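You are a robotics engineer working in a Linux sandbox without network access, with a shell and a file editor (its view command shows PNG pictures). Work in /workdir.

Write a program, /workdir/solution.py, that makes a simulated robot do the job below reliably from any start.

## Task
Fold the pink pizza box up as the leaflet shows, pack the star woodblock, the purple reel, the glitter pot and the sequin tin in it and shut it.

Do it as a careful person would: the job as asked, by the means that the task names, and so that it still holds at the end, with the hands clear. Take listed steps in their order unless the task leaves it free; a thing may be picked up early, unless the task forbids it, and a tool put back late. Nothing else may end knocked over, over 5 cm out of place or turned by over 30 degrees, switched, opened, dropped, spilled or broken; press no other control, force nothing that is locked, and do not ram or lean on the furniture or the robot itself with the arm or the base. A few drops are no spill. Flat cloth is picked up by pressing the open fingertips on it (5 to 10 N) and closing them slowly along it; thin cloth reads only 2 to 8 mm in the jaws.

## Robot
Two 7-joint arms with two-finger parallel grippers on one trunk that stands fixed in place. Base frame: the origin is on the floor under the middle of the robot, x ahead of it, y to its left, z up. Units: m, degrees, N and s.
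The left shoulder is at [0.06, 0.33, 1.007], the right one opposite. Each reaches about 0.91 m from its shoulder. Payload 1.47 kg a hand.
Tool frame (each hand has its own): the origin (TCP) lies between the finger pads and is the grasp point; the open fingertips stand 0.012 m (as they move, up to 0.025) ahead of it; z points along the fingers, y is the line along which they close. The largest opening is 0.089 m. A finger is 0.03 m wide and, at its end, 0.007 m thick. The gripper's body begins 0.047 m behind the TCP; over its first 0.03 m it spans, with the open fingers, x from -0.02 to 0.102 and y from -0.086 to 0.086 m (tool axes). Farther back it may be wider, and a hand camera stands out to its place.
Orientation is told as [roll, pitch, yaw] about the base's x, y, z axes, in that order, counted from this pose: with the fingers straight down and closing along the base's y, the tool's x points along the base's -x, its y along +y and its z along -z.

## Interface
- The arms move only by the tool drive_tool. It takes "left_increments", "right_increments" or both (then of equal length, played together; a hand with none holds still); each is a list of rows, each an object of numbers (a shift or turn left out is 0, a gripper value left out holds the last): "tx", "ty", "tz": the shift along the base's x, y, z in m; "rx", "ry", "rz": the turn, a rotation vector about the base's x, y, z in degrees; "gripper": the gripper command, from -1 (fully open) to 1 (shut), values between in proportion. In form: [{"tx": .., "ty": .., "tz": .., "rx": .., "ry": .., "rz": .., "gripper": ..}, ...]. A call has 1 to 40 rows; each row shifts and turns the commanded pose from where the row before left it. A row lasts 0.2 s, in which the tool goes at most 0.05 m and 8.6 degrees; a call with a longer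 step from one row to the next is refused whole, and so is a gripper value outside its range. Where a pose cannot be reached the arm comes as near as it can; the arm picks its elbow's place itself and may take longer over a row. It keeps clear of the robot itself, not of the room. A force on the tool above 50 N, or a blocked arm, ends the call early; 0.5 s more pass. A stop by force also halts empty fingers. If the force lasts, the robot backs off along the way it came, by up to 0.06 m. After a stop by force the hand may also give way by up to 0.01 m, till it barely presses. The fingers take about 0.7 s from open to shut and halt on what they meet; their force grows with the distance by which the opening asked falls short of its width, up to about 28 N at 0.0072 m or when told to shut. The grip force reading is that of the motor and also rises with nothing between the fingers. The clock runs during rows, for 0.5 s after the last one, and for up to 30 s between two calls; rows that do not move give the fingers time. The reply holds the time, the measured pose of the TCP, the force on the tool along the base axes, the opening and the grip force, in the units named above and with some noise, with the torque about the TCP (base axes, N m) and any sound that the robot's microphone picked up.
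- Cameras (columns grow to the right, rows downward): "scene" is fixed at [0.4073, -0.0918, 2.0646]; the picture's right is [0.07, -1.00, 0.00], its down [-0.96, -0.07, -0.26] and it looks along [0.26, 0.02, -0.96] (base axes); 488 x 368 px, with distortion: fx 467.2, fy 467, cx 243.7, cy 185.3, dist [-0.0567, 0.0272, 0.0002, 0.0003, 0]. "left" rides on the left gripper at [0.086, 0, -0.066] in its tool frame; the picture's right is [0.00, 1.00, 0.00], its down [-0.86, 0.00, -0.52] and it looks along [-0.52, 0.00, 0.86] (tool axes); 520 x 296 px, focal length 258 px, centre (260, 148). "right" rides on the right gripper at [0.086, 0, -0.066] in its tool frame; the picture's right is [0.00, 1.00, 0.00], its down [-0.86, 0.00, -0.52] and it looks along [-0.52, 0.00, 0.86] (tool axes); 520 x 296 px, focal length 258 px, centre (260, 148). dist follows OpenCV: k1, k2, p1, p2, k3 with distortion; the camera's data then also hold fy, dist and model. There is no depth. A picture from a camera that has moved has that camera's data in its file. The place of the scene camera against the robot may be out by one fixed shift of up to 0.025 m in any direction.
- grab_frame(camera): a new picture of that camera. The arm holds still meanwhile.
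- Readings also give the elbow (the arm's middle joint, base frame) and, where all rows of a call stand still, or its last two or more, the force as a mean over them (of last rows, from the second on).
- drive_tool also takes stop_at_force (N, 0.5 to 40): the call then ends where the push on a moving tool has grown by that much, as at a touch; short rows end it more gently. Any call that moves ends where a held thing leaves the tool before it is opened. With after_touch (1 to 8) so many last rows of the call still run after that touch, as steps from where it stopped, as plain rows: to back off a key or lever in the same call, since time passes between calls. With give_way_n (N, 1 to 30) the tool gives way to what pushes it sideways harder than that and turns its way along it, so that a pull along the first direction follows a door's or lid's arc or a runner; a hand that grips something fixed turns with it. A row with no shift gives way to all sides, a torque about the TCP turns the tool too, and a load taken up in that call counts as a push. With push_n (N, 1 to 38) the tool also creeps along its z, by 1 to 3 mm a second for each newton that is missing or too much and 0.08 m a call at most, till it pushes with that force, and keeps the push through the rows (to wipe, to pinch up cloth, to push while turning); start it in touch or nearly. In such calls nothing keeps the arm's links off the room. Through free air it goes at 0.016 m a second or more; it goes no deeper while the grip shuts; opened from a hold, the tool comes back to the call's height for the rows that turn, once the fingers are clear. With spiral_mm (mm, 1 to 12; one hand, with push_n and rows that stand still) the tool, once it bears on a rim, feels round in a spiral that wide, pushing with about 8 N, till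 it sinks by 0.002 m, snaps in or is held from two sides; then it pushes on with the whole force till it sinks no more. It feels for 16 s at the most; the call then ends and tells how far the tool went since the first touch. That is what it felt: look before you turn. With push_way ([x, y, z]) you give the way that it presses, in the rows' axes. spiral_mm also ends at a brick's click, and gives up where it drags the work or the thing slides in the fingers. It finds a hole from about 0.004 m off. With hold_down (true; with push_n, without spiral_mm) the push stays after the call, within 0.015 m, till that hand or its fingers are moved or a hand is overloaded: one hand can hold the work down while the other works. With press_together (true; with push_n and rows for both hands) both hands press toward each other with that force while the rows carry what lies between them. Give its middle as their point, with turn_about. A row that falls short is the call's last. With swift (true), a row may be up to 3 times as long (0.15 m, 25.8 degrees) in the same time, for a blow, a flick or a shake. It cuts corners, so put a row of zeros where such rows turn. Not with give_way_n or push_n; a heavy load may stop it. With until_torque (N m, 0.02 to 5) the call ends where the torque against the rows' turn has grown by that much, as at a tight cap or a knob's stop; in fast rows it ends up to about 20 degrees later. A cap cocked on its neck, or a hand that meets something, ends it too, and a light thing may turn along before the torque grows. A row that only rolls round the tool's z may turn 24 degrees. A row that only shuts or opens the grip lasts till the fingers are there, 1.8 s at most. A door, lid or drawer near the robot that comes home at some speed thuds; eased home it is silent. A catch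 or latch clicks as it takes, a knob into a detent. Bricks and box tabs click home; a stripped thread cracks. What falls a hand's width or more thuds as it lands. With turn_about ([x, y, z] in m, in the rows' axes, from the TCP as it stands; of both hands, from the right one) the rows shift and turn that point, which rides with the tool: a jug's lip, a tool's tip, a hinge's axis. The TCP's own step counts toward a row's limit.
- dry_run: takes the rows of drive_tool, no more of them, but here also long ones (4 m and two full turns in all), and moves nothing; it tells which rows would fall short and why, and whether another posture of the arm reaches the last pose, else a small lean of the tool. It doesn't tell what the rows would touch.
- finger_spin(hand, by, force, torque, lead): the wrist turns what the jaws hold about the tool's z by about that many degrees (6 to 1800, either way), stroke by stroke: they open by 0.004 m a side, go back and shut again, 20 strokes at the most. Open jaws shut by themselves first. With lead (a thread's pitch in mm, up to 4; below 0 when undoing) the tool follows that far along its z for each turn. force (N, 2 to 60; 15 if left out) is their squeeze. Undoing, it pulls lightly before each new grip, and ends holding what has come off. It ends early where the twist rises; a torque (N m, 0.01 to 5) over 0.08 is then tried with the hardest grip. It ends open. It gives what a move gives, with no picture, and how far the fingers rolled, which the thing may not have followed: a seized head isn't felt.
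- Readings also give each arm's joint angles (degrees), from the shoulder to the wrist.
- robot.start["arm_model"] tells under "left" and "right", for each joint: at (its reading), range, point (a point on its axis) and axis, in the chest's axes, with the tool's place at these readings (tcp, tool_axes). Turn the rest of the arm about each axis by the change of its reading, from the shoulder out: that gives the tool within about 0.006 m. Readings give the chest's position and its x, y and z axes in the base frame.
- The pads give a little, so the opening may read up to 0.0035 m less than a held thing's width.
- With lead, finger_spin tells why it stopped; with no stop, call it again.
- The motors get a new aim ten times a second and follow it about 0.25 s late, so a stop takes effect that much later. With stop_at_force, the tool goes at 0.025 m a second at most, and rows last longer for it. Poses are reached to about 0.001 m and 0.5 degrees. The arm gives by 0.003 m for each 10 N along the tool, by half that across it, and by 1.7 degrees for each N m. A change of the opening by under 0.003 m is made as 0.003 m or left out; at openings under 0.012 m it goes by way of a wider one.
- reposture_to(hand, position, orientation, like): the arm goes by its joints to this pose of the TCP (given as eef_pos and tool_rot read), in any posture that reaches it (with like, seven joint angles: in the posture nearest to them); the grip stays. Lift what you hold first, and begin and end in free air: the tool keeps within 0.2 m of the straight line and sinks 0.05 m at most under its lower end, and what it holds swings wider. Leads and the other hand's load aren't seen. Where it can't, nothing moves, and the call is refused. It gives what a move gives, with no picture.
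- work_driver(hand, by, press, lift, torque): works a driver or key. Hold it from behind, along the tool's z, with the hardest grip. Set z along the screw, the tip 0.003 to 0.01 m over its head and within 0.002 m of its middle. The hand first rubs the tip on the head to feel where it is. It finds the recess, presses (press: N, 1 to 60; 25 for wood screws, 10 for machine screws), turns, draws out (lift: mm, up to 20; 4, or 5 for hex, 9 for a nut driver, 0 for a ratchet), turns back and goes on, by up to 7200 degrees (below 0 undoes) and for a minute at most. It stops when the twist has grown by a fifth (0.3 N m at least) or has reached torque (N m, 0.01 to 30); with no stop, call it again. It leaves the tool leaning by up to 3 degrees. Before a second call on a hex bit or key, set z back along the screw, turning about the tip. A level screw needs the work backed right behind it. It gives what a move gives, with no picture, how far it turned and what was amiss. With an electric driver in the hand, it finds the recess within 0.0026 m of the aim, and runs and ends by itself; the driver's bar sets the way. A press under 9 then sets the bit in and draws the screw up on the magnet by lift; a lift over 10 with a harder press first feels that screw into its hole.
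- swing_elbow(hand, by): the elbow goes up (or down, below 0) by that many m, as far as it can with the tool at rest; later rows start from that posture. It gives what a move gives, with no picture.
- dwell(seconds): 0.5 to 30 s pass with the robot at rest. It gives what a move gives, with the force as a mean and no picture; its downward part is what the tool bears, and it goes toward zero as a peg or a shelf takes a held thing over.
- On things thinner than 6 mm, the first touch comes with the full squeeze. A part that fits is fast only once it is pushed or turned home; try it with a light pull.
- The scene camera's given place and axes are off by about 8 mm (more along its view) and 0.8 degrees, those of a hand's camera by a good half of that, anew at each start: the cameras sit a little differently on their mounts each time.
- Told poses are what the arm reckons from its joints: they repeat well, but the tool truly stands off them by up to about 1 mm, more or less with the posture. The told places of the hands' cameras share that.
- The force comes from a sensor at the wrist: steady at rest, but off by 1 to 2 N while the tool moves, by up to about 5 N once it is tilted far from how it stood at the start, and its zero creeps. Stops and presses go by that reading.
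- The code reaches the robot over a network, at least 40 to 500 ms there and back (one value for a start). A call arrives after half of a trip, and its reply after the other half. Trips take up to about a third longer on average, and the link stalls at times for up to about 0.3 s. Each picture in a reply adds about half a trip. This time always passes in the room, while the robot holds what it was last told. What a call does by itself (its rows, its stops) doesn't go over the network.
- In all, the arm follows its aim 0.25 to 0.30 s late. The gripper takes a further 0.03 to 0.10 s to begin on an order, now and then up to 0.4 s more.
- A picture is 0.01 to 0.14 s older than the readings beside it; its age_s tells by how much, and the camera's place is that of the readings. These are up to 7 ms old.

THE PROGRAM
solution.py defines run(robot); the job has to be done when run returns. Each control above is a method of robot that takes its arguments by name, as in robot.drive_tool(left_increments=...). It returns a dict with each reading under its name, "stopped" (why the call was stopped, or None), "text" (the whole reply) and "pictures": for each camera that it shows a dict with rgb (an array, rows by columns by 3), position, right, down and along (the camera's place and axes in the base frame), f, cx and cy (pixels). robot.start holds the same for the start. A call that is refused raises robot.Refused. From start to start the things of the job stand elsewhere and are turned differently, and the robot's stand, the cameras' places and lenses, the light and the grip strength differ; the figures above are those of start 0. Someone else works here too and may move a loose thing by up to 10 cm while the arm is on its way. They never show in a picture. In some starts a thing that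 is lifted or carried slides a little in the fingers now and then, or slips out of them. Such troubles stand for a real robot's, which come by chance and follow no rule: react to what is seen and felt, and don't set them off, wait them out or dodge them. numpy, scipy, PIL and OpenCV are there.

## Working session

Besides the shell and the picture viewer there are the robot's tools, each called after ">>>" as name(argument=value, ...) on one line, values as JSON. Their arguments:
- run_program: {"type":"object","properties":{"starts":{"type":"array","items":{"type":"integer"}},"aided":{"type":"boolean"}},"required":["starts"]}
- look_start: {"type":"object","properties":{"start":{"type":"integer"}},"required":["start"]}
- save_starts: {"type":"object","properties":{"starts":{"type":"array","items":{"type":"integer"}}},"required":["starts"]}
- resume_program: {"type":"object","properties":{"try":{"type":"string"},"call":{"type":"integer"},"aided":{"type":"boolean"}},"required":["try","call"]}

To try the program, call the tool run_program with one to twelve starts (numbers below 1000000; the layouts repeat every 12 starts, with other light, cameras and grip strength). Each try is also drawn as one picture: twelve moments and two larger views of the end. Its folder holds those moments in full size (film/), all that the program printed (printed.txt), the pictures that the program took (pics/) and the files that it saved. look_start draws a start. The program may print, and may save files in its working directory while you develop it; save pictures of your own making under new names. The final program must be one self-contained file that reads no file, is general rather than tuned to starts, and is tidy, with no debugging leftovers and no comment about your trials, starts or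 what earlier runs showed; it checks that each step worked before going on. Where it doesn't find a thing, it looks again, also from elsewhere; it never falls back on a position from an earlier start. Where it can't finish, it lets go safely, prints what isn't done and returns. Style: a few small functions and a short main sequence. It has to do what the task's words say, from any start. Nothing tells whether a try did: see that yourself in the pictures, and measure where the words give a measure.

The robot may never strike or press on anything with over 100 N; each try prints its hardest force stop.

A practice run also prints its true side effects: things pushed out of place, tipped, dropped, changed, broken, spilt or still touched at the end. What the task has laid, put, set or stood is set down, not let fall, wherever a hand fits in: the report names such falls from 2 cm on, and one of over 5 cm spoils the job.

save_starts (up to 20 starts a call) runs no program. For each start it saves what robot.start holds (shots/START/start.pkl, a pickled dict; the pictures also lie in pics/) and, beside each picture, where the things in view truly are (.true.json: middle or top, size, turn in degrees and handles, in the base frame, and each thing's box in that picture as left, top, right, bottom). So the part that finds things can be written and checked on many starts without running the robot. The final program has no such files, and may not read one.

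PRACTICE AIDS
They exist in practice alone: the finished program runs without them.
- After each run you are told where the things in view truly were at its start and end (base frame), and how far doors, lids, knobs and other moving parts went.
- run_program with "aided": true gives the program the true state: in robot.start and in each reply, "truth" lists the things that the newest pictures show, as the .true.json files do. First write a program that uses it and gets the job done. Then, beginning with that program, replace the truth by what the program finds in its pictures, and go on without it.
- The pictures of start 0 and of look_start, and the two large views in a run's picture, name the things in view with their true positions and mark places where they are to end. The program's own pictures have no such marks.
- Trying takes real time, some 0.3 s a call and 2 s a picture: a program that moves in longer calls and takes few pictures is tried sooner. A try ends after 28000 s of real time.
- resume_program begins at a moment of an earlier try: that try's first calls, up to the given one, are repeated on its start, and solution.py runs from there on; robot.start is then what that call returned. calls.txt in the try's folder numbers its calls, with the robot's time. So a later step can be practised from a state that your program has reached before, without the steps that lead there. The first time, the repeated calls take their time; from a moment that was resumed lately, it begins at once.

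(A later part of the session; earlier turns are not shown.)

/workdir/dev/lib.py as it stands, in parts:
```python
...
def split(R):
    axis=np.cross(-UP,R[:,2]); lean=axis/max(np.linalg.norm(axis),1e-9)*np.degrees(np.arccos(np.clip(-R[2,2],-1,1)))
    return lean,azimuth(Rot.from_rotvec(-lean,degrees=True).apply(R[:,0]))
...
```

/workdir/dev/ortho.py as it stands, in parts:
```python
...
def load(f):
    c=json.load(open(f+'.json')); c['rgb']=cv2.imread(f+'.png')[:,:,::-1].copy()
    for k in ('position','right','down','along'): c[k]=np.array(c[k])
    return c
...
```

```bash
cd /workdir; cat dev/steps.py; cat dev/exp.py; cat dev/ortho.py; cat dev/sheet.py; cat dev/log.sh; cat dev/mk.sh
```

```text
EDGE=.485
def rest(a,h):
    p,R=a.pose(h); home=np.array([.45,.36*SIDE[h],.98])
    if p[2]<TABLE+.14: a.follow(h,[(np.r_[p[:2],TABLE+.15],R,None)])
    try: a.call('reposture_to',hand=h,position=home.tolist(),orientation=[0,0,180],like=[0,0,0,110,0,70,0])
    except a.robot.Refused:
        print('   rest refused',h); a.travel(h,(home,join(np.zeros(3),0),None),.15)
def joints(a,h): print('      joints',h,a.r[h+'_joint angles'])
def drag(a,goal,step=.005,force=10):
    box=locate(a); h='left' if box.o[1]>0 else 'right'
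    R=leaning(box.o-shoulder(h)-UP*(box.o-shoulder(h))[2],10,box.ex)
    a.travel(h,by_tip(box.at(0,10,15),R,0)); touch(a,h)
    a.drive(h,[{}]*5+a.rows(h,[(a.pose(h)[0]+np.r_[goal-box.o[:2],0]*1.16,R,None)],step),push_n=force,push_way=[0,0,-1])
    release(a,h); say(a,'dragged'); print('   goal',goal); rest(a,h)
def grip_side(a,box,h,lean=0):
    own=box.ey*(1 if h==box.L else -1); R=leaning(-own,lean,own)
    a.travel(h,by_tip(box.at(-86,45,19),R,.045))
    a.follow(h,[by_tip(box.at(-82,45,16),R,.02)]); a.jaws(h,0); say(a,'gripped',h,box)
def carry(a,h,box,goal):
    p,R=a.pose(h); com=box.at(0,70,0); com1=goal.at(0,70,0); d=wrap(goal.yaw-box.yaw); turning=abs(d)>90
    if turning:
        s=np.sign(box.ey[1]); d=d if d*s>0 else d+360*s
    way=[]
    for t in np.linspace(0,1,int(max(abs(d)/5,np.linalg.norm(com1-com)/.012))+2):
        Q=turn(UP,d*t); c=com+(com1-com)*t
        if turning: c[0]=np.interp(t,[0,.2,.8,1],[com[0],EDGE+.03,EDGE+.03,com1[0]])
        way.append((c+Q@(p-com)+UP*.002,Q@R,None))
    way.append((way[-1][0]-UP*.002,way[-1][1],None))
    a.follow(h,way); say(a,'carried',h,goal)
    if np.linalg.norm(locate(a).o-goal.o)>.012: raise Failed('carry')
def let_go(a,h): a.jaws(h,.045); a.shift(h,UP*.06)
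def press(a,h,force): a.drive(h,[{}]*6,push_n=force,push_way=[0,0,-1],hold_down=True)
def finger_at(point,push,R,w,side=None):
    "TCP pose at which the finger on that side (or the shut pair) just touches a face at point, pushing along push"
    signs=(-1,1) if side is None else (np.sign(R[:,1]@side),)
    corners=np.array([(x,s*t,-d) for x in (-15,15) for s in signs for t,d in ((0,0),(7,0),(13,10))])*MM@R.T
    tip=point-push*max(corners@push)
    return by_tip(tip,R,w,None if side is None else -side)
def on_flap(hinge,out,up,r,ang):
    push=up*cos(ang)-out*sin(ang)
    return hinge+(out*cos(ang)+up*sin(ang))*r*MM-push*1.5*MM,push
def fold_side(a):
    box=locate(a); F,L=box.F,box.L
    hold(a,box,F,10,-45); say(a,'held',F,box); box=locate(a)
    w=.036; hinge=box.at(-81.5,35,1.5)
    def P(t): return finger_at(*on_flap(hinge,-box.ex,UP,28,t),leaning(box.ex,np.interp(t,[50,125],[48,25]),box.ey),w,-box.ex)
    p,R,_=P(-33); a.travel(L,(p-box.ex*.03,R,w))
    a.follow(L,[P(t) for t in steps(-33,125)],.008,rest=2); say(a,'bent',L,box)
    for t in range(133,170,5):
        a.follow(L,[P(t)],.008,rest=2); f=-a.force(L)@on_flap(hinge,-box.ex,UP,28,140)[1]; say(a,f'to {t} {f:.1f}',L,box)
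        if f>11: break
    a.call('dwell',seconds=25); say(a,'dwell',L,box)
    a.follow(L,[P(t) for t in steps(t,70,16)],.012); a.shift(L,UP*.05); say(a,'left',L,box)
    release(a,F)
def fold_ear(a,box,h,sx,sy,final=172):
    R=aim(-UP,box.ey*sy)
    hinge=box.at(sx*(81.5+2),sy*83.5,20)
    def at(t): return finger_at(*on_flap(hinge,box.ey*sy,-box.ex*sx,np.interp(t,[0,60,120,170],[46,36,30,28]),t),R,0)
    a.travel(h,at(-40),.09)
    a.follow(h,[at(t) for t in steps(-40,final)],.008,rest=2); say(a,'ear bent',h,box)
    a.follow(h,[at(t) for t in steps(final,100,15)],.012); a.shift(h,UP*.035); say(a,'ear',h,box)
    if sy>0: return
    def wall(t,z): return finger_at(box.at(sx*(83+36.5*cos(t)),sy*55,z),-box.ex*sx,R,0)
    a.follow(h,[wall(55,55),wall(55,20)],.02); a.follow(h,[wall(93,20)],.008,rest=1); say(a,'nudged',h,box)
    a.follow(h,[wall(70,20),wall(70,55)],.012); say(a,'wall',h,box)
def fold_ears(a,box,sy):
    h=box.F if sy<0 else box.L
    for sx in (-1,1): fold_ear(a,box,h,sx,sy)
def on_front(box,x,wall,roll,r=26):
    p=box.at(x,-86.5,1.5); out=-box.ey
    for length,ang in ((38.5,wall),(6,wall+min(roll*.85,90))): p=p+(out*cos(ang)+UP*sin(ang))*length*MM
    return on_flap(p,out,UP,r,wall+roll)
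def raise_front(a,box):
    F=box.F; w=.036
    def P(wall,roll):
        d=turn(UP,-15*np.sign(box.ey[1])*np.interp(wall,[20,70],[1,0]))@box.ey
        return finger_at(*on_front(box,np.interp(wall,[20,90],[-66,-50]),wall,roll),leaning(d,np.interp(roll,[0,110],[48,25]),box.ex),w,-box.ey)
    p,R,_=P(-13,0); a.travel(F,(p-box.ey*.035,R,w)); joints(a,F)
    a.follow(F,[P(t,0) for t in steps(-13,93,5)],.008,rest=2); say(a,'front up',F,box)
    for t0 in (0,40,80):
        a.follow(F,[P(93,t) for t in steps(t0,t0+40)],.008,rest=2); say(a,'rolled',F,box)
    a.follow(F,[P(93,t) for t in steps(120,56,16)]+[P(t,56) for t in steps(93,45,16)],.012); a.shift(F,-box.ey*.03+UP*.02); say(a,'left',F,box); a.snap(F)
def two_tips(back,front,camera):
    "pose with one pad's tip edge at each point"
    y=unit(front-back); z=np.cross(camera,y); z=z if z[2]<0 else -z
    return by_tip((back+front)/2,aim(z,camera),np.linalg.norm(front-back))
def roll_front(a,box):
    F=box.F
    def P(roll,back=0):
        front,_=on_front(box,0,90,roll,24); low=box.at(0,-88.5,np.interp(roll,[50,120,180],[22,14,16]))
        p,R,w=two_tips(low,front,box.ex); return p-box.ey*back,R,w
    a.travel(F,P(50,.06)); joints(a,F); a.follow(F,[P(50)],.008,rest=2); say(a,'backed',F,box)
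    for t0,t1 in ((50,90),(90,120),(120,150),(150,170)):
        a.follow(F,[P(t) for t in steps(t0,t1,5)],.008,rest=2); say(a,'rolling',F,box)
    a.follow(F,[P(180)[:2]+(None,)],.004); a.jaws(F,0); say(a,'pinched',F,box); a.snap(F)
def seat_front(a,box):
    F=box.F; R=aim(-UP,box.ex)
    a.travel(F,by_tip(box.at(0,-82,52),R,0),.08); touch(a,F); a.drive(F,[{}]*6,push_n=12,push_way=[0,0,-1]); say(a,'seated',F,box)
    a.shift(F,UP*.04); say(a,'off',F,box)
def lid_frame(box,ang): return box.ey*cos(ang)+UP*sin(ang),UP*cos(ang)-box.ey*sin(ang)
def on_lid(box,x,s,ang,n=0):
    u,nrm=lid_frame(box,ang); return box.at(x,86.5,1.5)+(u*s+nrm*n)*MM
def raise_lid(a,box):
    L=box.L; w=.04
    def P(t): return finger_at(on_lid(box,-105,170,t,-1.5),lid_frame(box,t)[1],leaning(-box.ey,min(48,90-t),box.ex),w,box.ey)
    p,R,_=P(-7); a.travel(L,(p+box.ey*.04,R,w)); joints(a,L)
    a.follow(L,[P(t) for t in steps(-7,20,3)],.01); say(a,'lid 20',L,box)
    a.follow(L,[P(t) for t in steps(20,92,5)],.02,rest=2); say(a,'lid up',L,box); joints(a,L)
    a.follow(L,[P(t) for t in steps(92,32,6)],.02,rest=1); a.shift(L,lid_frame(box,35)[0]*.075); say(a,'lid back',L,box)
def twist(a,box,sx,lid=35):
    L=box.L; u,n=lid_frame(box,lid); U=box.ex*sx if sx else u
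    def P(t,w,back=0):
        out=U*cos(t)+n*sin(t)
        if sx: R=aim(-u,out*sx); tip=on_lid(box,77*sx,170,lid)+out*.027
        else: R=aim(-out,box.ex); tip=on_lid(box,0,201.5,lid)+out*.012
        return by_tip(tip-R[:,2]*back,R,w)
    a.follow(L,[P(0,.055,.075 if sx else .035)]); a.follow(L,[P(0,.055)],.012); a.follow(L,[P(0,.01),P(0,0)],.004); a.jaws(L,0); say(a,'gripped',L,box); joints(a,L)
    a.follow(L,[P(t,0) for t in steps(0,100)],.012,rest=1); say(a,'twisted',L,box); joints(a,L)
    a.follow(L,[P(t,0) for t in steps(100,55)],.02); a.jaws(L,.03); a.follow(L,[P(55,.03,.075 if sx else .04)],.02); say(a,'left',L,box)
def hold_lid(a,box):
    F=box.F; R=leaning(box.ey,25,box.ex)
    def P(t): return finger_at(on_lid(box,0,75,t,1.5),-lid_frame(box,t)[1],R,0)
    a.travel(F,P(55),.17); a.follow(F,[P(t) for t in steps(55,6)],.008); say(a,'lid low',F,box); touch(a,F); press(a,F,22); say(a,'lid held',F,box)
def edge_at(point,push,R):
    "TCP pose at which the shut fingertips' leading edge is at point"
    corner=max((R@(x*MM,y*MM,0) for x in (-15,15) for y in (-7,7)),key=lambda c:c@push)
    return by_tip(point-corner,R,0)
def flatten(a,box,sx,top=166):
    L=box.L; out=box.ex*sx if sx else box.ey; hinge=box.at(77*sx,240 if sx else 288,1.5)
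    R=leaning(-box.ey+box.ex*sx*.3,25,box.ex)
    def P(t):
        p,push=on_flap(hinge,out,UP,np.interp(t,[90,130],[15,21]),t)
        return by_tip(p+R[:,0]*sx*.015+abs(R[:,1]@box.ey)*box.ey*.007*(1 if not sx else -1)+UP*(.003 if sx else -.003),R,0)
    p,_,_=P(90); a.travel(L,(p+out*.028,R,0),.08); joints(a,L)
    a.follow(L,[P(t) for t in steps(90,top)],.008,rest=1); say(a,'top',L,box)
    if sx: a.drive(L,[{}]*12,push_n=8,push_way=[0,0,-1]); say(a,'pressed',L,box)
    a.follow(L,[P(t) for t in steps(top,85,16)],.012); a.shift(L,UP*.04); say(a,'left',L,box)
def free_lid(a,box):
    F=box.F; R=a.pose(F)[1]
    a.follow(F,[finger_at(on_lid(box,0,75,t,1.5),-lid_frame(box,t)[1],R,0) for t in steps(3,45)],.005); a.shift(F,UP*.06); say(a,'lid free',F,box)
SLOTS={'purple reel':(36,-27),'glitter pot':(36,39),'star woodblock':(-28,-33),'sequin tin':(-28,33)}
def pack(a,box,name):
    t=a.T[name]; c=np.array(t['centre'])*[1,1,0]+UP*TABLE; h='left' if c[1]>0 else 'right'
    d=(c-shoulder(h))*[1,1,0]; az=azimuth(d); wide=t['size'][1]
    if name in ('star woodblock','sequin tin'):
        k=min(range(4),key=lambda k:abs(wrap(t['yaw']+90*k-az))); az=t['yaw']+90*k; wide=t['size'][1-k%2]
    tilt=np.interp(np.linalg.norm(d),[.66,.70,.74,.78,.81,.835],[5,10,20,30,40,48])
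    def P(at,az,w,up=0):
        v=np.array([cos(az),sin(az),0]); return by_tip(at+v*.008*sin(tilt)+UP*(.004+.015*sin(tilt)+up),leaning(v,tilt,v),w)
    a.travel(h,P(c,az,wide+.025),.1); joints(a,h); a.jaws(h,0); print('   grip',name,tilt,a.r[h+'_opening'],a.r[h+'_finger_force'])
    goal=box.at(*SLOTS[name],3); to=azimuth(box.ex); high=.135 if box.local(c)[1]>60 else .05
    def Q(*k): return P(*k[:2],wide,k[2])[:2]+(None,)
    a.follow(h,[Q(c,az,.01)],.005); a.follow(h,[Q(c,az,high),Q(goal,to,high),Q(goal,to,.012)],.025,carrying=True); print('   F',a.force(h),a.r[h+'_opening'])
    a.follow(h,[Q(goal,to,-.004)],.003,stop_at_force=3); print('   down',box.local(a.tip(h)),a.force(h))
    a.jaws(h,wide+.007); a.shift(h,UP*.012,.006); a.shift(h,UP*.07); a.snap(h); print('   placed',box.local(np.array(a.T[name]['centre'])),a.T[name]['tilt']); say(a,'packed'); rest(a,h)
def on_cover(box,ang,r=146):
    if ang<=90: return on_lid(box,0,38.5+r,ang,-1.5),lid_frame(box,ang)[1]
    return on_flap(box.at(0,86.5,40),box.ey,UP,r,ang)
def shut(a,box):
    F,L=box.F,box.L
    a.travel(F,by_tip(box.at(0,-78,56),leaning(box.ey,25,box.ex),0),.1); touch(a,F); press(a,F,12); say(a,'front held',F,box)
    def P(t): return finger_at(*on_cover(box,t),leaning(-box.ey,48,box.ex),0)
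    def Q(t,y=88.5): return two_tips(box.at(0,y,33),on_cover(box,t,67)[0],box.ex)
    p,R,_=P(14); a.travel(L,(p+box.ey*.05,R,0),.18)
    a.follow(L,[P(t) for t in steps(14,135,4)],.012,rest=1); say(a,'lid 135',L,box)
    a.follow(L,[Q(135,94)],.008,rest=1); say(a,'straddled',L,box)
    a.shift(F,UP*.022,.004); a.shift(F,UP*.01-box.ey*.08); say(a,'let go',F,box)
    a.follow(L,[Q(t,y) for t,y in zip(np.linspace(135,163,8),np.linspace(94,88,8))],.006,rest=1); say(a,'lid 163',L,box)
    R=leaning(box.ey,5,-box.ey)
    def G(y,z): return by_tip(box.at(0,y,z)+R[:,0]*.015,R,0)
    a.travel(F,G(-106,54),.1); a.snap(F); say(a,'ready',F,box)
    a.follow(F,[G(-88,46)],.003,rest=1); say(a,'flap pushed',F,box)
    a.follow(F,[G(-77,45)],.003,rest=1); say(a,'flap pushed',F,box); say(a,'  L',L,box)
    for k in range(3): a.shift(L,-UP*.005,.002,rest=1); say(a,'down',L,box); say(a,'  F',F,box)
    a.shift(F,-box.ey*.03,.005); say(a,'F away',F,box)
    a.drive(L,[{}]*12,push_n=10,push_way=[0,0,-1]); say(a,'pressed',L,box)
    a.travel(F,by_tip(box.at(0,-140,90),leaning(box.ey,25,box.ex),0),.1); a.snap(F); say(a,'seen')
    a.shift(L,UP*.03,.003); say(a,'off',L,box); a.shift(L,UP*.1); a.snap(F); say(a,'off',L,box); a.call('dwell',seconds=30); a.snap(F); say(a,'waited'); rest(a,L); rest(a,F); a.snap('scene'); say(a,'end')
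def view(a,h,at,az,H):
    d=np.array([cos(az),sin(az),0]); R=leaning(d,31.2,d)
    try:
        a.travel(h,(np.r_[at[:2],TABLE+H]-R@[.086,0,-.066],R,0),.16); a.drive(h,[{}]); a.snap(h); print('view',a.n,h,at,az,a.r[h+'_joint angles'])
    except Failed: print('no view',h,at,az)
def run(robot):
    a=Arms(robot)
    for h in SIDE: rest(a,h)
    a.snap('scene'); box=locate(a); T=dict(a.T)
    for h in SIDE:
        for name in SLOTS:
            c=np.array(T[name]['centre'])
            if (c[1]>0)==(h=='left'):
                d=unit((c-shoulder(h))*[1,1,0]); view(a,h,c-d*.02,azimuth(d),.24)
        c=box.at(-30,70,0); s=SIDE[h]
        if np.linalg.norm((c-shoulder(h))[:2])<.75:
            for az,dy,H in ((0,0,.3),(-70*s,-.06*s,.27),(60*s,.1*s,.33)): view(a,h,c+[0,dy,0],az,H)
        rest(a,h)
import numpy as np, json, cv2, sys
def load(f):
    c=json.load(open(f+'.json')); c['rgb']=cv2.imread(f+'.png')[:,:,::-1].copy()
    for k in ('position','right','down','along'): c[k]=np.array(c[k])
    return c
def proj(c,P):
    d=P-c['position']; z=d@c['along']; x=d@c['right']/z; y=d@c['down']/z
    if 'dist' in c:
        k1,k2,p1,p2,k3=c['dist']; r2=x*x+y*y; s=1+k1*r2+k2*r2*r2+k3*r2**3
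        x,y=x*s+2*p1*x*y+p2*(r2+2*x*x), y*s+p1*(r2+2*y*y)+2*p2*x*y
    return np.stack([c['f']*x+c['cx'],c.get('fy',c['f'])*y+c['cy']],-1)
def ortho(c,cen,yaw,z,xr,yr,res):
    xs=np.arange(xr[0],xr[1],res); ys=np.arange(yr[0],yr[1],res)
    Y,X=np.meshgrid(ys,xs); a=np.radians(yaw)
    P=np.stack([cen[0]+X*np.cos(a)-Y*np.sin(a),cen[1]+X*np.sin(a)+Y*np.cos(a),0*X+z],-1)
    uv=(proj(c,P)-0.5).astype(np.float32)
    im=cv2.remap(c['rgb'],uv[...,0],uv[...,1],cv2.INTER_CUBIC)
    for v in np.arange(-.3,.4,.01):
        j=int(round((v-yr[0])/res)); i=int(round((v-xr[0])/res)); k=int(round(v*100))
        if 0<=j<im.shape[1]:
            im[::6,j]=(0,0,255) if k%5==0 else (0,160,160)
            cv2.putText(im,str(k),(j,12),0,.4,(0,0,0))
        if 0<=i<im.shape[0]:
            im[i,::6]=(0,0,255) if k%5==0 else (0,160,160)
            cv2.putText(im,str(k),(0,i),0,.4,(0,0,0))
    return im
if __name__=='__main__':
    a=ortho(load('runs/002_start0/pics/007_right'),(.672,-.222),10.3,.743,(-.02,.135),(-.18,0),.0002)
    b=ortho(load('runs/002_start0/pics/010_right'),(.672,-.222),10.3,.743,(-.02,.135),(.07,.33),.0002)
    cv2.imwrite('a.png',np.hstack([a,b])[:,:,::-1])
import sys,glob
from PIL import Image,ImageDraw
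run=sorted(glob.glob('/workdir/runs/*'))[-1]
args=sys.argv[1:]
if args and args[0].startswith('runs/'): run='/workdir/'+args.pop(0)
cols=int(args[0]) if args else 3; sc=float(args[1]) if len(args)>1 else 1
fs=[f for f in sorted(glob.glob(run+'/pics/*.png')) if '/000_' not in f]
if len(args)>2: fs=eval('fs['+args[2]+']') if ':' in args[2] else [fs[int(i)] for i in args[2].split(',')]
w,h=int(520*sc),int(296*sc)
if any('scene' in f for f in fs): h=int(368*sc)
W=Image.new('RGB',(w*cols,h*((len(fs)+cols-1)//cols)))
for i,f in enumerate(fs):
    im=Image.open(f).convert('RGB'); im=im.resize((int(im.width*sc),int(im.height*sc)),Image.BICUBIC); ImageDraw.Draw(im).text((3,3),f.split('/')[-1][:-4],fill=(0,0,255))
    W.paste(im,((i%cols)*w,(i//cols)*h))
W.save('/workdir/a.png'); print(run,len(fs))
#!/bin/bash
d=$(ls -d /workdir/runs/* | tail -1); echo $d; cut -c1-230 $d/printed.txt | tail -n +${1:-1} | head -${2:-200}
#!/bin/bash
cat /workdir/dev/lib.py /workdir/dev/steps.py /workdir/dev/exp.py > /workdir/solution.py; python3 -m py_compile /workdir/solution.py
```

```bash
cd /workdir; cat runs/025_start1/solution.py | sed -n '/^def run/,$p'; echo ------; cat runs/026_start1/solution.py | sed -n '/^def low_pinch/,$p;/^def run/,$p' | head -40; for r in 027 028 029 030 031 032; do echo --- $r; sed -n '/^def run/,$p' runs/${r}_start1/solution.py; done; ls runs/033_start0 runs/033_start0/pics; cat runs/033_start0/pics/*scene.json | head -60
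```

```text
def run(robot):
    a=Arms(robot)
    for h in SIDE: rest(a,h)
    drag(a,np.array([EDGE+.08,.07]))
    fold_side(a); box=locate(a); rest(a,box.L)
    grip_side(a,box,box.F); carry(a,box.F,box,Box([EDGE+.08,-.07],0)); let_go(a,box.F); rest(a,box.F)
    fold_side(a); box=locate(a); F,L=box.F,box.L; rest(a,F)
    grip_side(a,box,L); carry(a,L,box,Box([EDGE+.035,-.07],0)); let_go(a,L); box=locate(a)
    hold(a,box,L,15,30); box=locate(a); say(a,'held',L,box)
    fold_ears(a,box,-1); a.snap('scene')
    raise_front(a,box); a.snap('scene')
    roll_front(a,box); a.jaws(F,.03); say(a,'opened',F,box); a.shift(F,UP*.1); a.snap(F); say(a,'end',F,box)
------
def run(robot):
    a=Arms(robot); a.snap('right'); box=locate(a); F,L=box.F,box.L
    say(a,'start',F,box); R=aim(-UP,box.ex)
    def P(w,z,y=-88): return by_tip(box.at(0,y+w/2,z),R,w*MM)
    a.follow(F,[P(24,13),P(27,6)],.004,rest=2); say(a,'low',F,box)
    for w in (24,21,18,15,12):
        a.follow(F,[P(w,6,-87.5)],.003,rest=3); say(a,f'w {w} grip {a.r[F+"_finger_force"]}',F,box)
    a.jaws(F,0); say(a,'shut',F,box); a.snap(F)
    a.shift(F,UP*.003,.001,rest=2); say(a,'up',F,box)
    a.jaws(F,.03); say(a,'opened',F,box); a.shift(F,UP*.1); a.snap(F); say(a,'end',F,box)
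--- 027
def run(robot):
    a=Arms(robot); a.snap('right'); box=locate(a); F,L=box.F,box.L
    seat_front(a,box); release(a,L); rest(a,L); hold(a,box,F,15,5,30); a.snap('scene'); box=locate(a); say(a,'held',F,box)
    fold_ears(a,box,1); raise_lid(a,box)
    for sx in (-1,1,0): crease(a,box,sx)
--- 028
def run(robot):
    a=Arms(robot); a.snap('scene'); box=locate(a); F,L=box.F,box.L; a.w[L]=0
    crease(a,box,-1,30); crease(a,box,1); crease(a,box,0)
--- 029
def run(robot):
    a=Arms(robot); a.snap('right'); box=locate(a); F,L=box.F,box.L; a.w[L]=a.w[F]=0
    a.drive(L,[{}]*3+a.rows(L,[(a.pose(L)[0]+np.array([.045*1.16,0,0]),a.pose(L)[1],None)],.005),push_n=10,push_way=[0,0,-1])
    release(a,L); rest(a,L); a.snap('scene'); box=locate(a); say(a,'dragged'); hold(a,box,F,15,5,30); a.snap('scene'); box=locate(a); say(a,'held',F,box)
    fold_ears(a,box,1); raise_lid(a,box)
    for sx in (-1,1,0): twist(a,box,sx); a.snap(L); say(a,'seen')
    a.shift(L,UP*.03); rest(a,L); release(a,F); a.snap('scene'); box=locate(a); say(a,'released')
    hold_lid(a,box); a.snap('scene'); say(a,'lid held'); print(a.T['lid'])
    for sx in (-1,1,0): flatten(a,box,sx); a.snap(L); say(a,'seen')
    rest(a,L); a.snap('scene'); say(a,'end')
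--- 030
def run(robot):
    a=Arms(robot); a.snap('scene'); box=Box((.563,-.069),0); F,L=box.F,box.L; a.w[L]=a.w[F]=0
    for sx in (1,0): flatten(a,box,sx); a.snap(L); say(a,'seen')
    rest(a,L); free_lid(a,box); rest(a,F); a.snap('scene'); say(a,'folded'); box=locate(a)
    for name in SLOTS: pack(a,box,name)
    a.snap('scene'); box=locate(a); shut(a,box)
--- 031
def run(robot):
    a=Arms(robot); a.snap('scene'); box=locate(a)
    for name in list(SLOTS)[2:]: pack(a,box,name)
    a.snap('scene'); box=locate(a); shut(a,box)
--- 032
def run(robot):
    a=Arms(robot); a.snap('scene'); box=Box((.562,-.069),0); F,L=box.F,box.L; a.w[F]=0
    flatten(a,box,-1); flatten(a,box,1); flatten(a,box,0,122); a.snap(L); say(a,'seen')
    rest(a,L); free_lid(a,box); rest(a,F); a.snap('scene'); say(a,'folded'); box=locate(a)
    shut(a,box)
runs/033_start0:
calls.txt
film
film.png
pics
printed.txt
solution.py

runs/033_start0/pics:
000_left.json
000_left.png
000_right.json
000_right.png
000_scene.json
000_scene.png
004_scene.json
004_scene.png
009_left.json
009_left.png
013_left.json
013_left.png
019_left.json
019_left.png
026_right.json
026_right.png
030_right.json
030_right.png
034_right.json
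034_right.png
038_right.json
038_right.png
{"position": [0.4073, -0.0918, 2.0646], "right": [0.0709, -0.9975, 0.0], "down": [-0.9622, -0.0684, -0.2637], "along": [0.263, 0.0187, -0.9646], "f": 467.2, "cx": 243.7, "cy": 185.3, "fy": 467.0, "dist": [-0.0567, 0.0272, 0.0002, 0.0003, 0], "model": "radial", "age_s": 0.072}{"position": [0.4073, -0.0918, 2.0646], "right": [0.0709, -0.9975, 0.0], "down": [-0.9622, -0.0684, -0.2637], "along": [0.263, 0.0187, -0.9646], "f": 467.2, "cx": 243.7, "cy": 185.3, "fy": 467.0, "dist": [-0.0567, 0.0272, 0.0002, 0.0003, 0], "model": "radial", "age_s": 0.071}
```

```bash
cd /workdir; python3 - <<'E'
from PIL import Image
import glob
W=Image.new('RGB',(488*4,368*3))
for s in range(12):
    f=sorted(glob.glob(f'runs/033_start{s}/pics/*scene.png'))[-1]
    W.paste(Image.open(f),((s%4)*488,(s//4)*368))
W.save('a.png')
E
```

```text
(no output)
```

View /workdir/a.png

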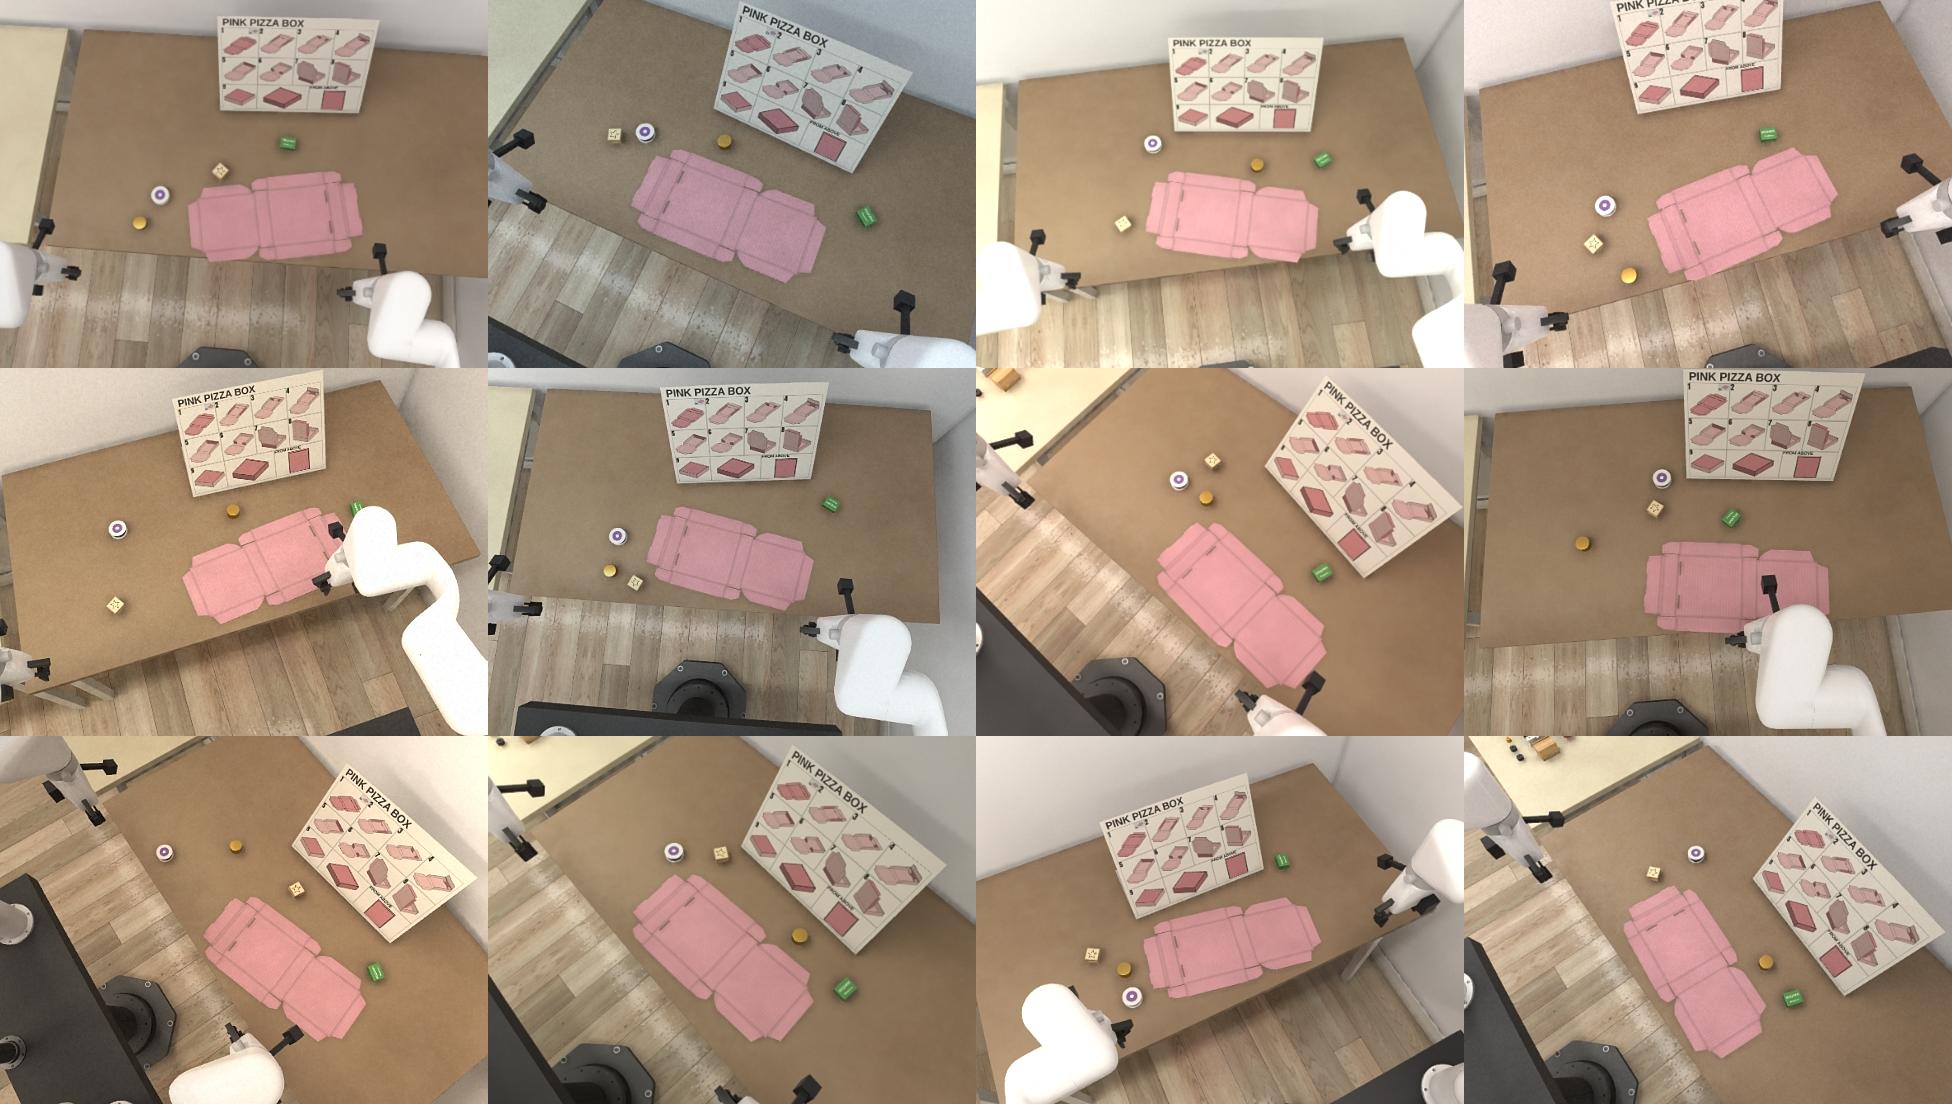

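```bash
cd /workdir; python3 - <<'E'
from PIL import Image,ImageDraw
import glob,re,json
W=Image.new('RGB',(390*5,222*6)); i=0
for s in (0,2,4,7):
    for f in sorted(glob.glob(f'runs/033_start{s}/pics/*.png')):
        if 'scene' in f or '/000_' in f: continue
        im=Image.open(f).resize((390,222)); ImageDraw.Draw(im).text((3,3),f'{s} '+f.split('/')[-1],fill=(0,0,255))
        if i<30: W.paste(im,((i%5)*390,(i//5)*222))
        i+=1
W.save('a.png')
for s in range(12):
    print(s,json.load(open(f'runs/033_start{s}/pics/000_scene.json'))['position'])
E
```

```text
0 [0.4073, -0.0918, 2.0646]
1 [0.4109, -0.1248, 1.7032]
2 [0.25, -0.0021, 2.0423]
3 [0.4092, 0.0663, 1.671]
4 [0.1513, -0.0346, 1.9548]
5 [0.4759, -0.1351, 1.7573]
6 [0.4774, -0.2163, 1.6964]
7 [0.4344, -0.2473, 1.7275]
8 [0.4744, -0.2898, 1.7585]
9 [0.4806, -0.2712, 1.6478]
10 [0.1915, 0.2276, 1.8171]
11 [0.4945, -0.2372, 1.6628]
```

View /workdir/a.png

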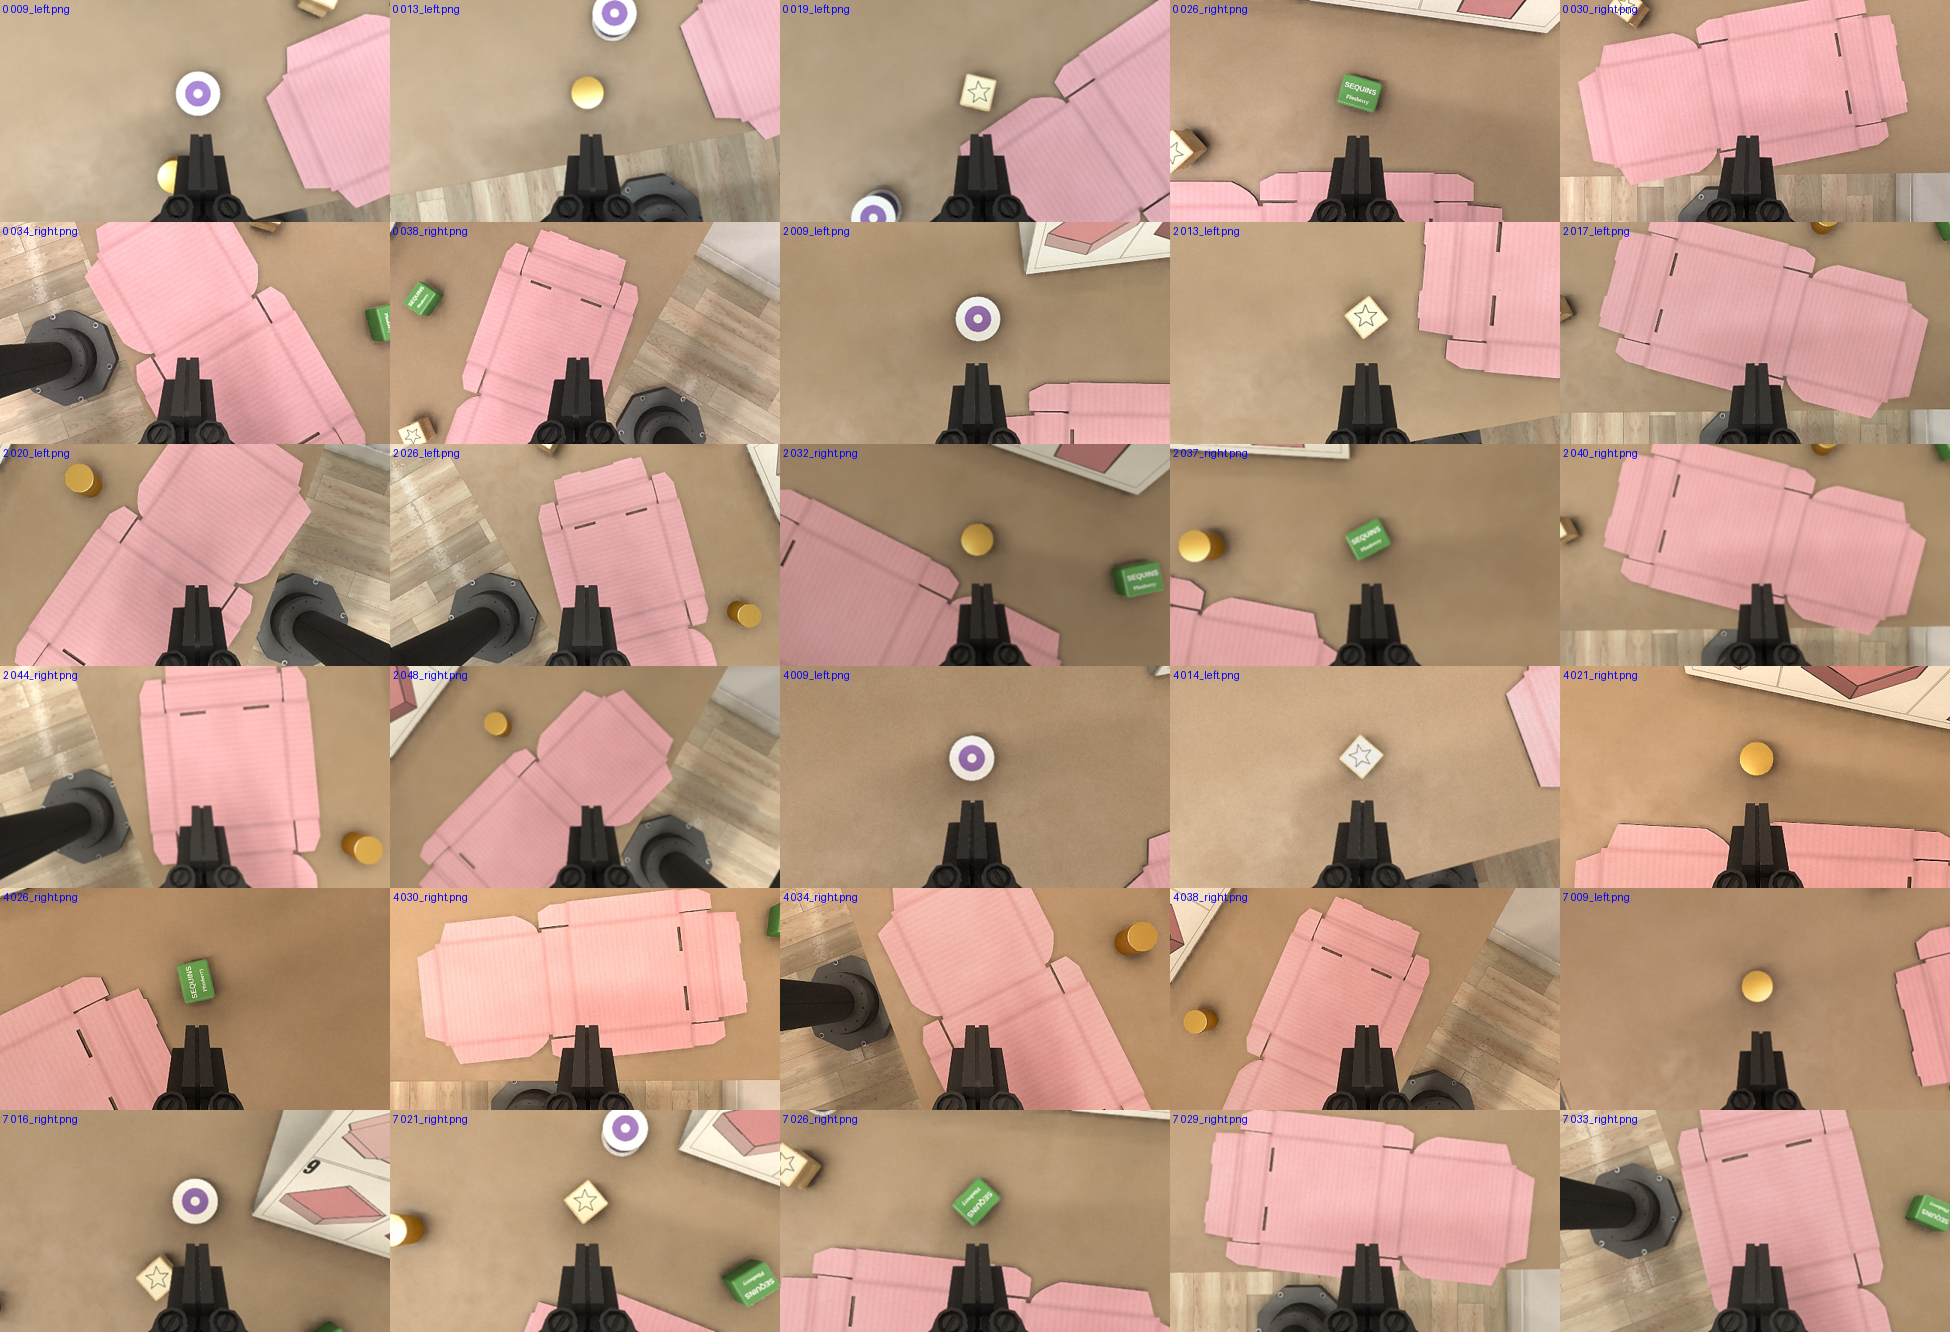

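```bash
cd /workdir; ls runs/02[5-9]_start1/pics/*.png runs/03[0-2]_start1/pics/*.png | grep -v scene | tr '\n' ' ' | sed 's/runs\///g;s/_start1\/pics//g'; ls runs/030_start1/pics | head -8; python3 - <<'E'
import cv2,numpy as np,glob
fs=[f for r in (25,29,30,32) for f in sorted(glob.glob(f'runs/0{r}_start1/pics/*.png')) if 'scene' not in f and '/000_' not in f]
fs=[fs[i] for i in np.linspace(0,len(fs)-1,9).astype(int)]
T=[]
for f in fs:
    im=cv2.imread(f); x=im.astype(float); m=np.clip((x[...,0]+x[...,2]-2*x[...,1])*2+40,0,255).astype(np.uint8)
    T.append(np.vstack([im,cv2.cvtColor(m,cv2.COLOR_GRAY2BGR)]))
cv2.imwrite('a.png',np.vstack([np.hstack([T[i] for i in r]) for r in ((0,2,3),(5,6,8))]))
E
```

```text
025/000_left.png 025/000_right.png 025/119_right.png 025/131_right.png 025/134_right.png 026/129_right.png 026/138_right.png 026/143_right.png 027/144_right.png 027/145_right.png 028/192_left.png 028/209_left.png 028/226_left.png 029/153_right.png 029/194_left.png 029/204_left.png 029/213_left.png 029/234_left.png 029/244_left.png 029/254_left.png 030/237_left.png 030/246_left.png 030/255_left.png 030/273_left.png 030/286_left.png 031/301_left.png 031/315_right.png 031/329_right.png 031/334_right.png 031/336_right.png 031/338_right.png 031/341_right.png 031/344_right.png 032/247_left.png 032/270_right.png 032/280_right.png 032/283_right.png 032/286_right.png 237_left.json
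237_left.png
238_scene.json
238_scene.png
246_left.json
246_left.png
255_left.json
255_left.png
```

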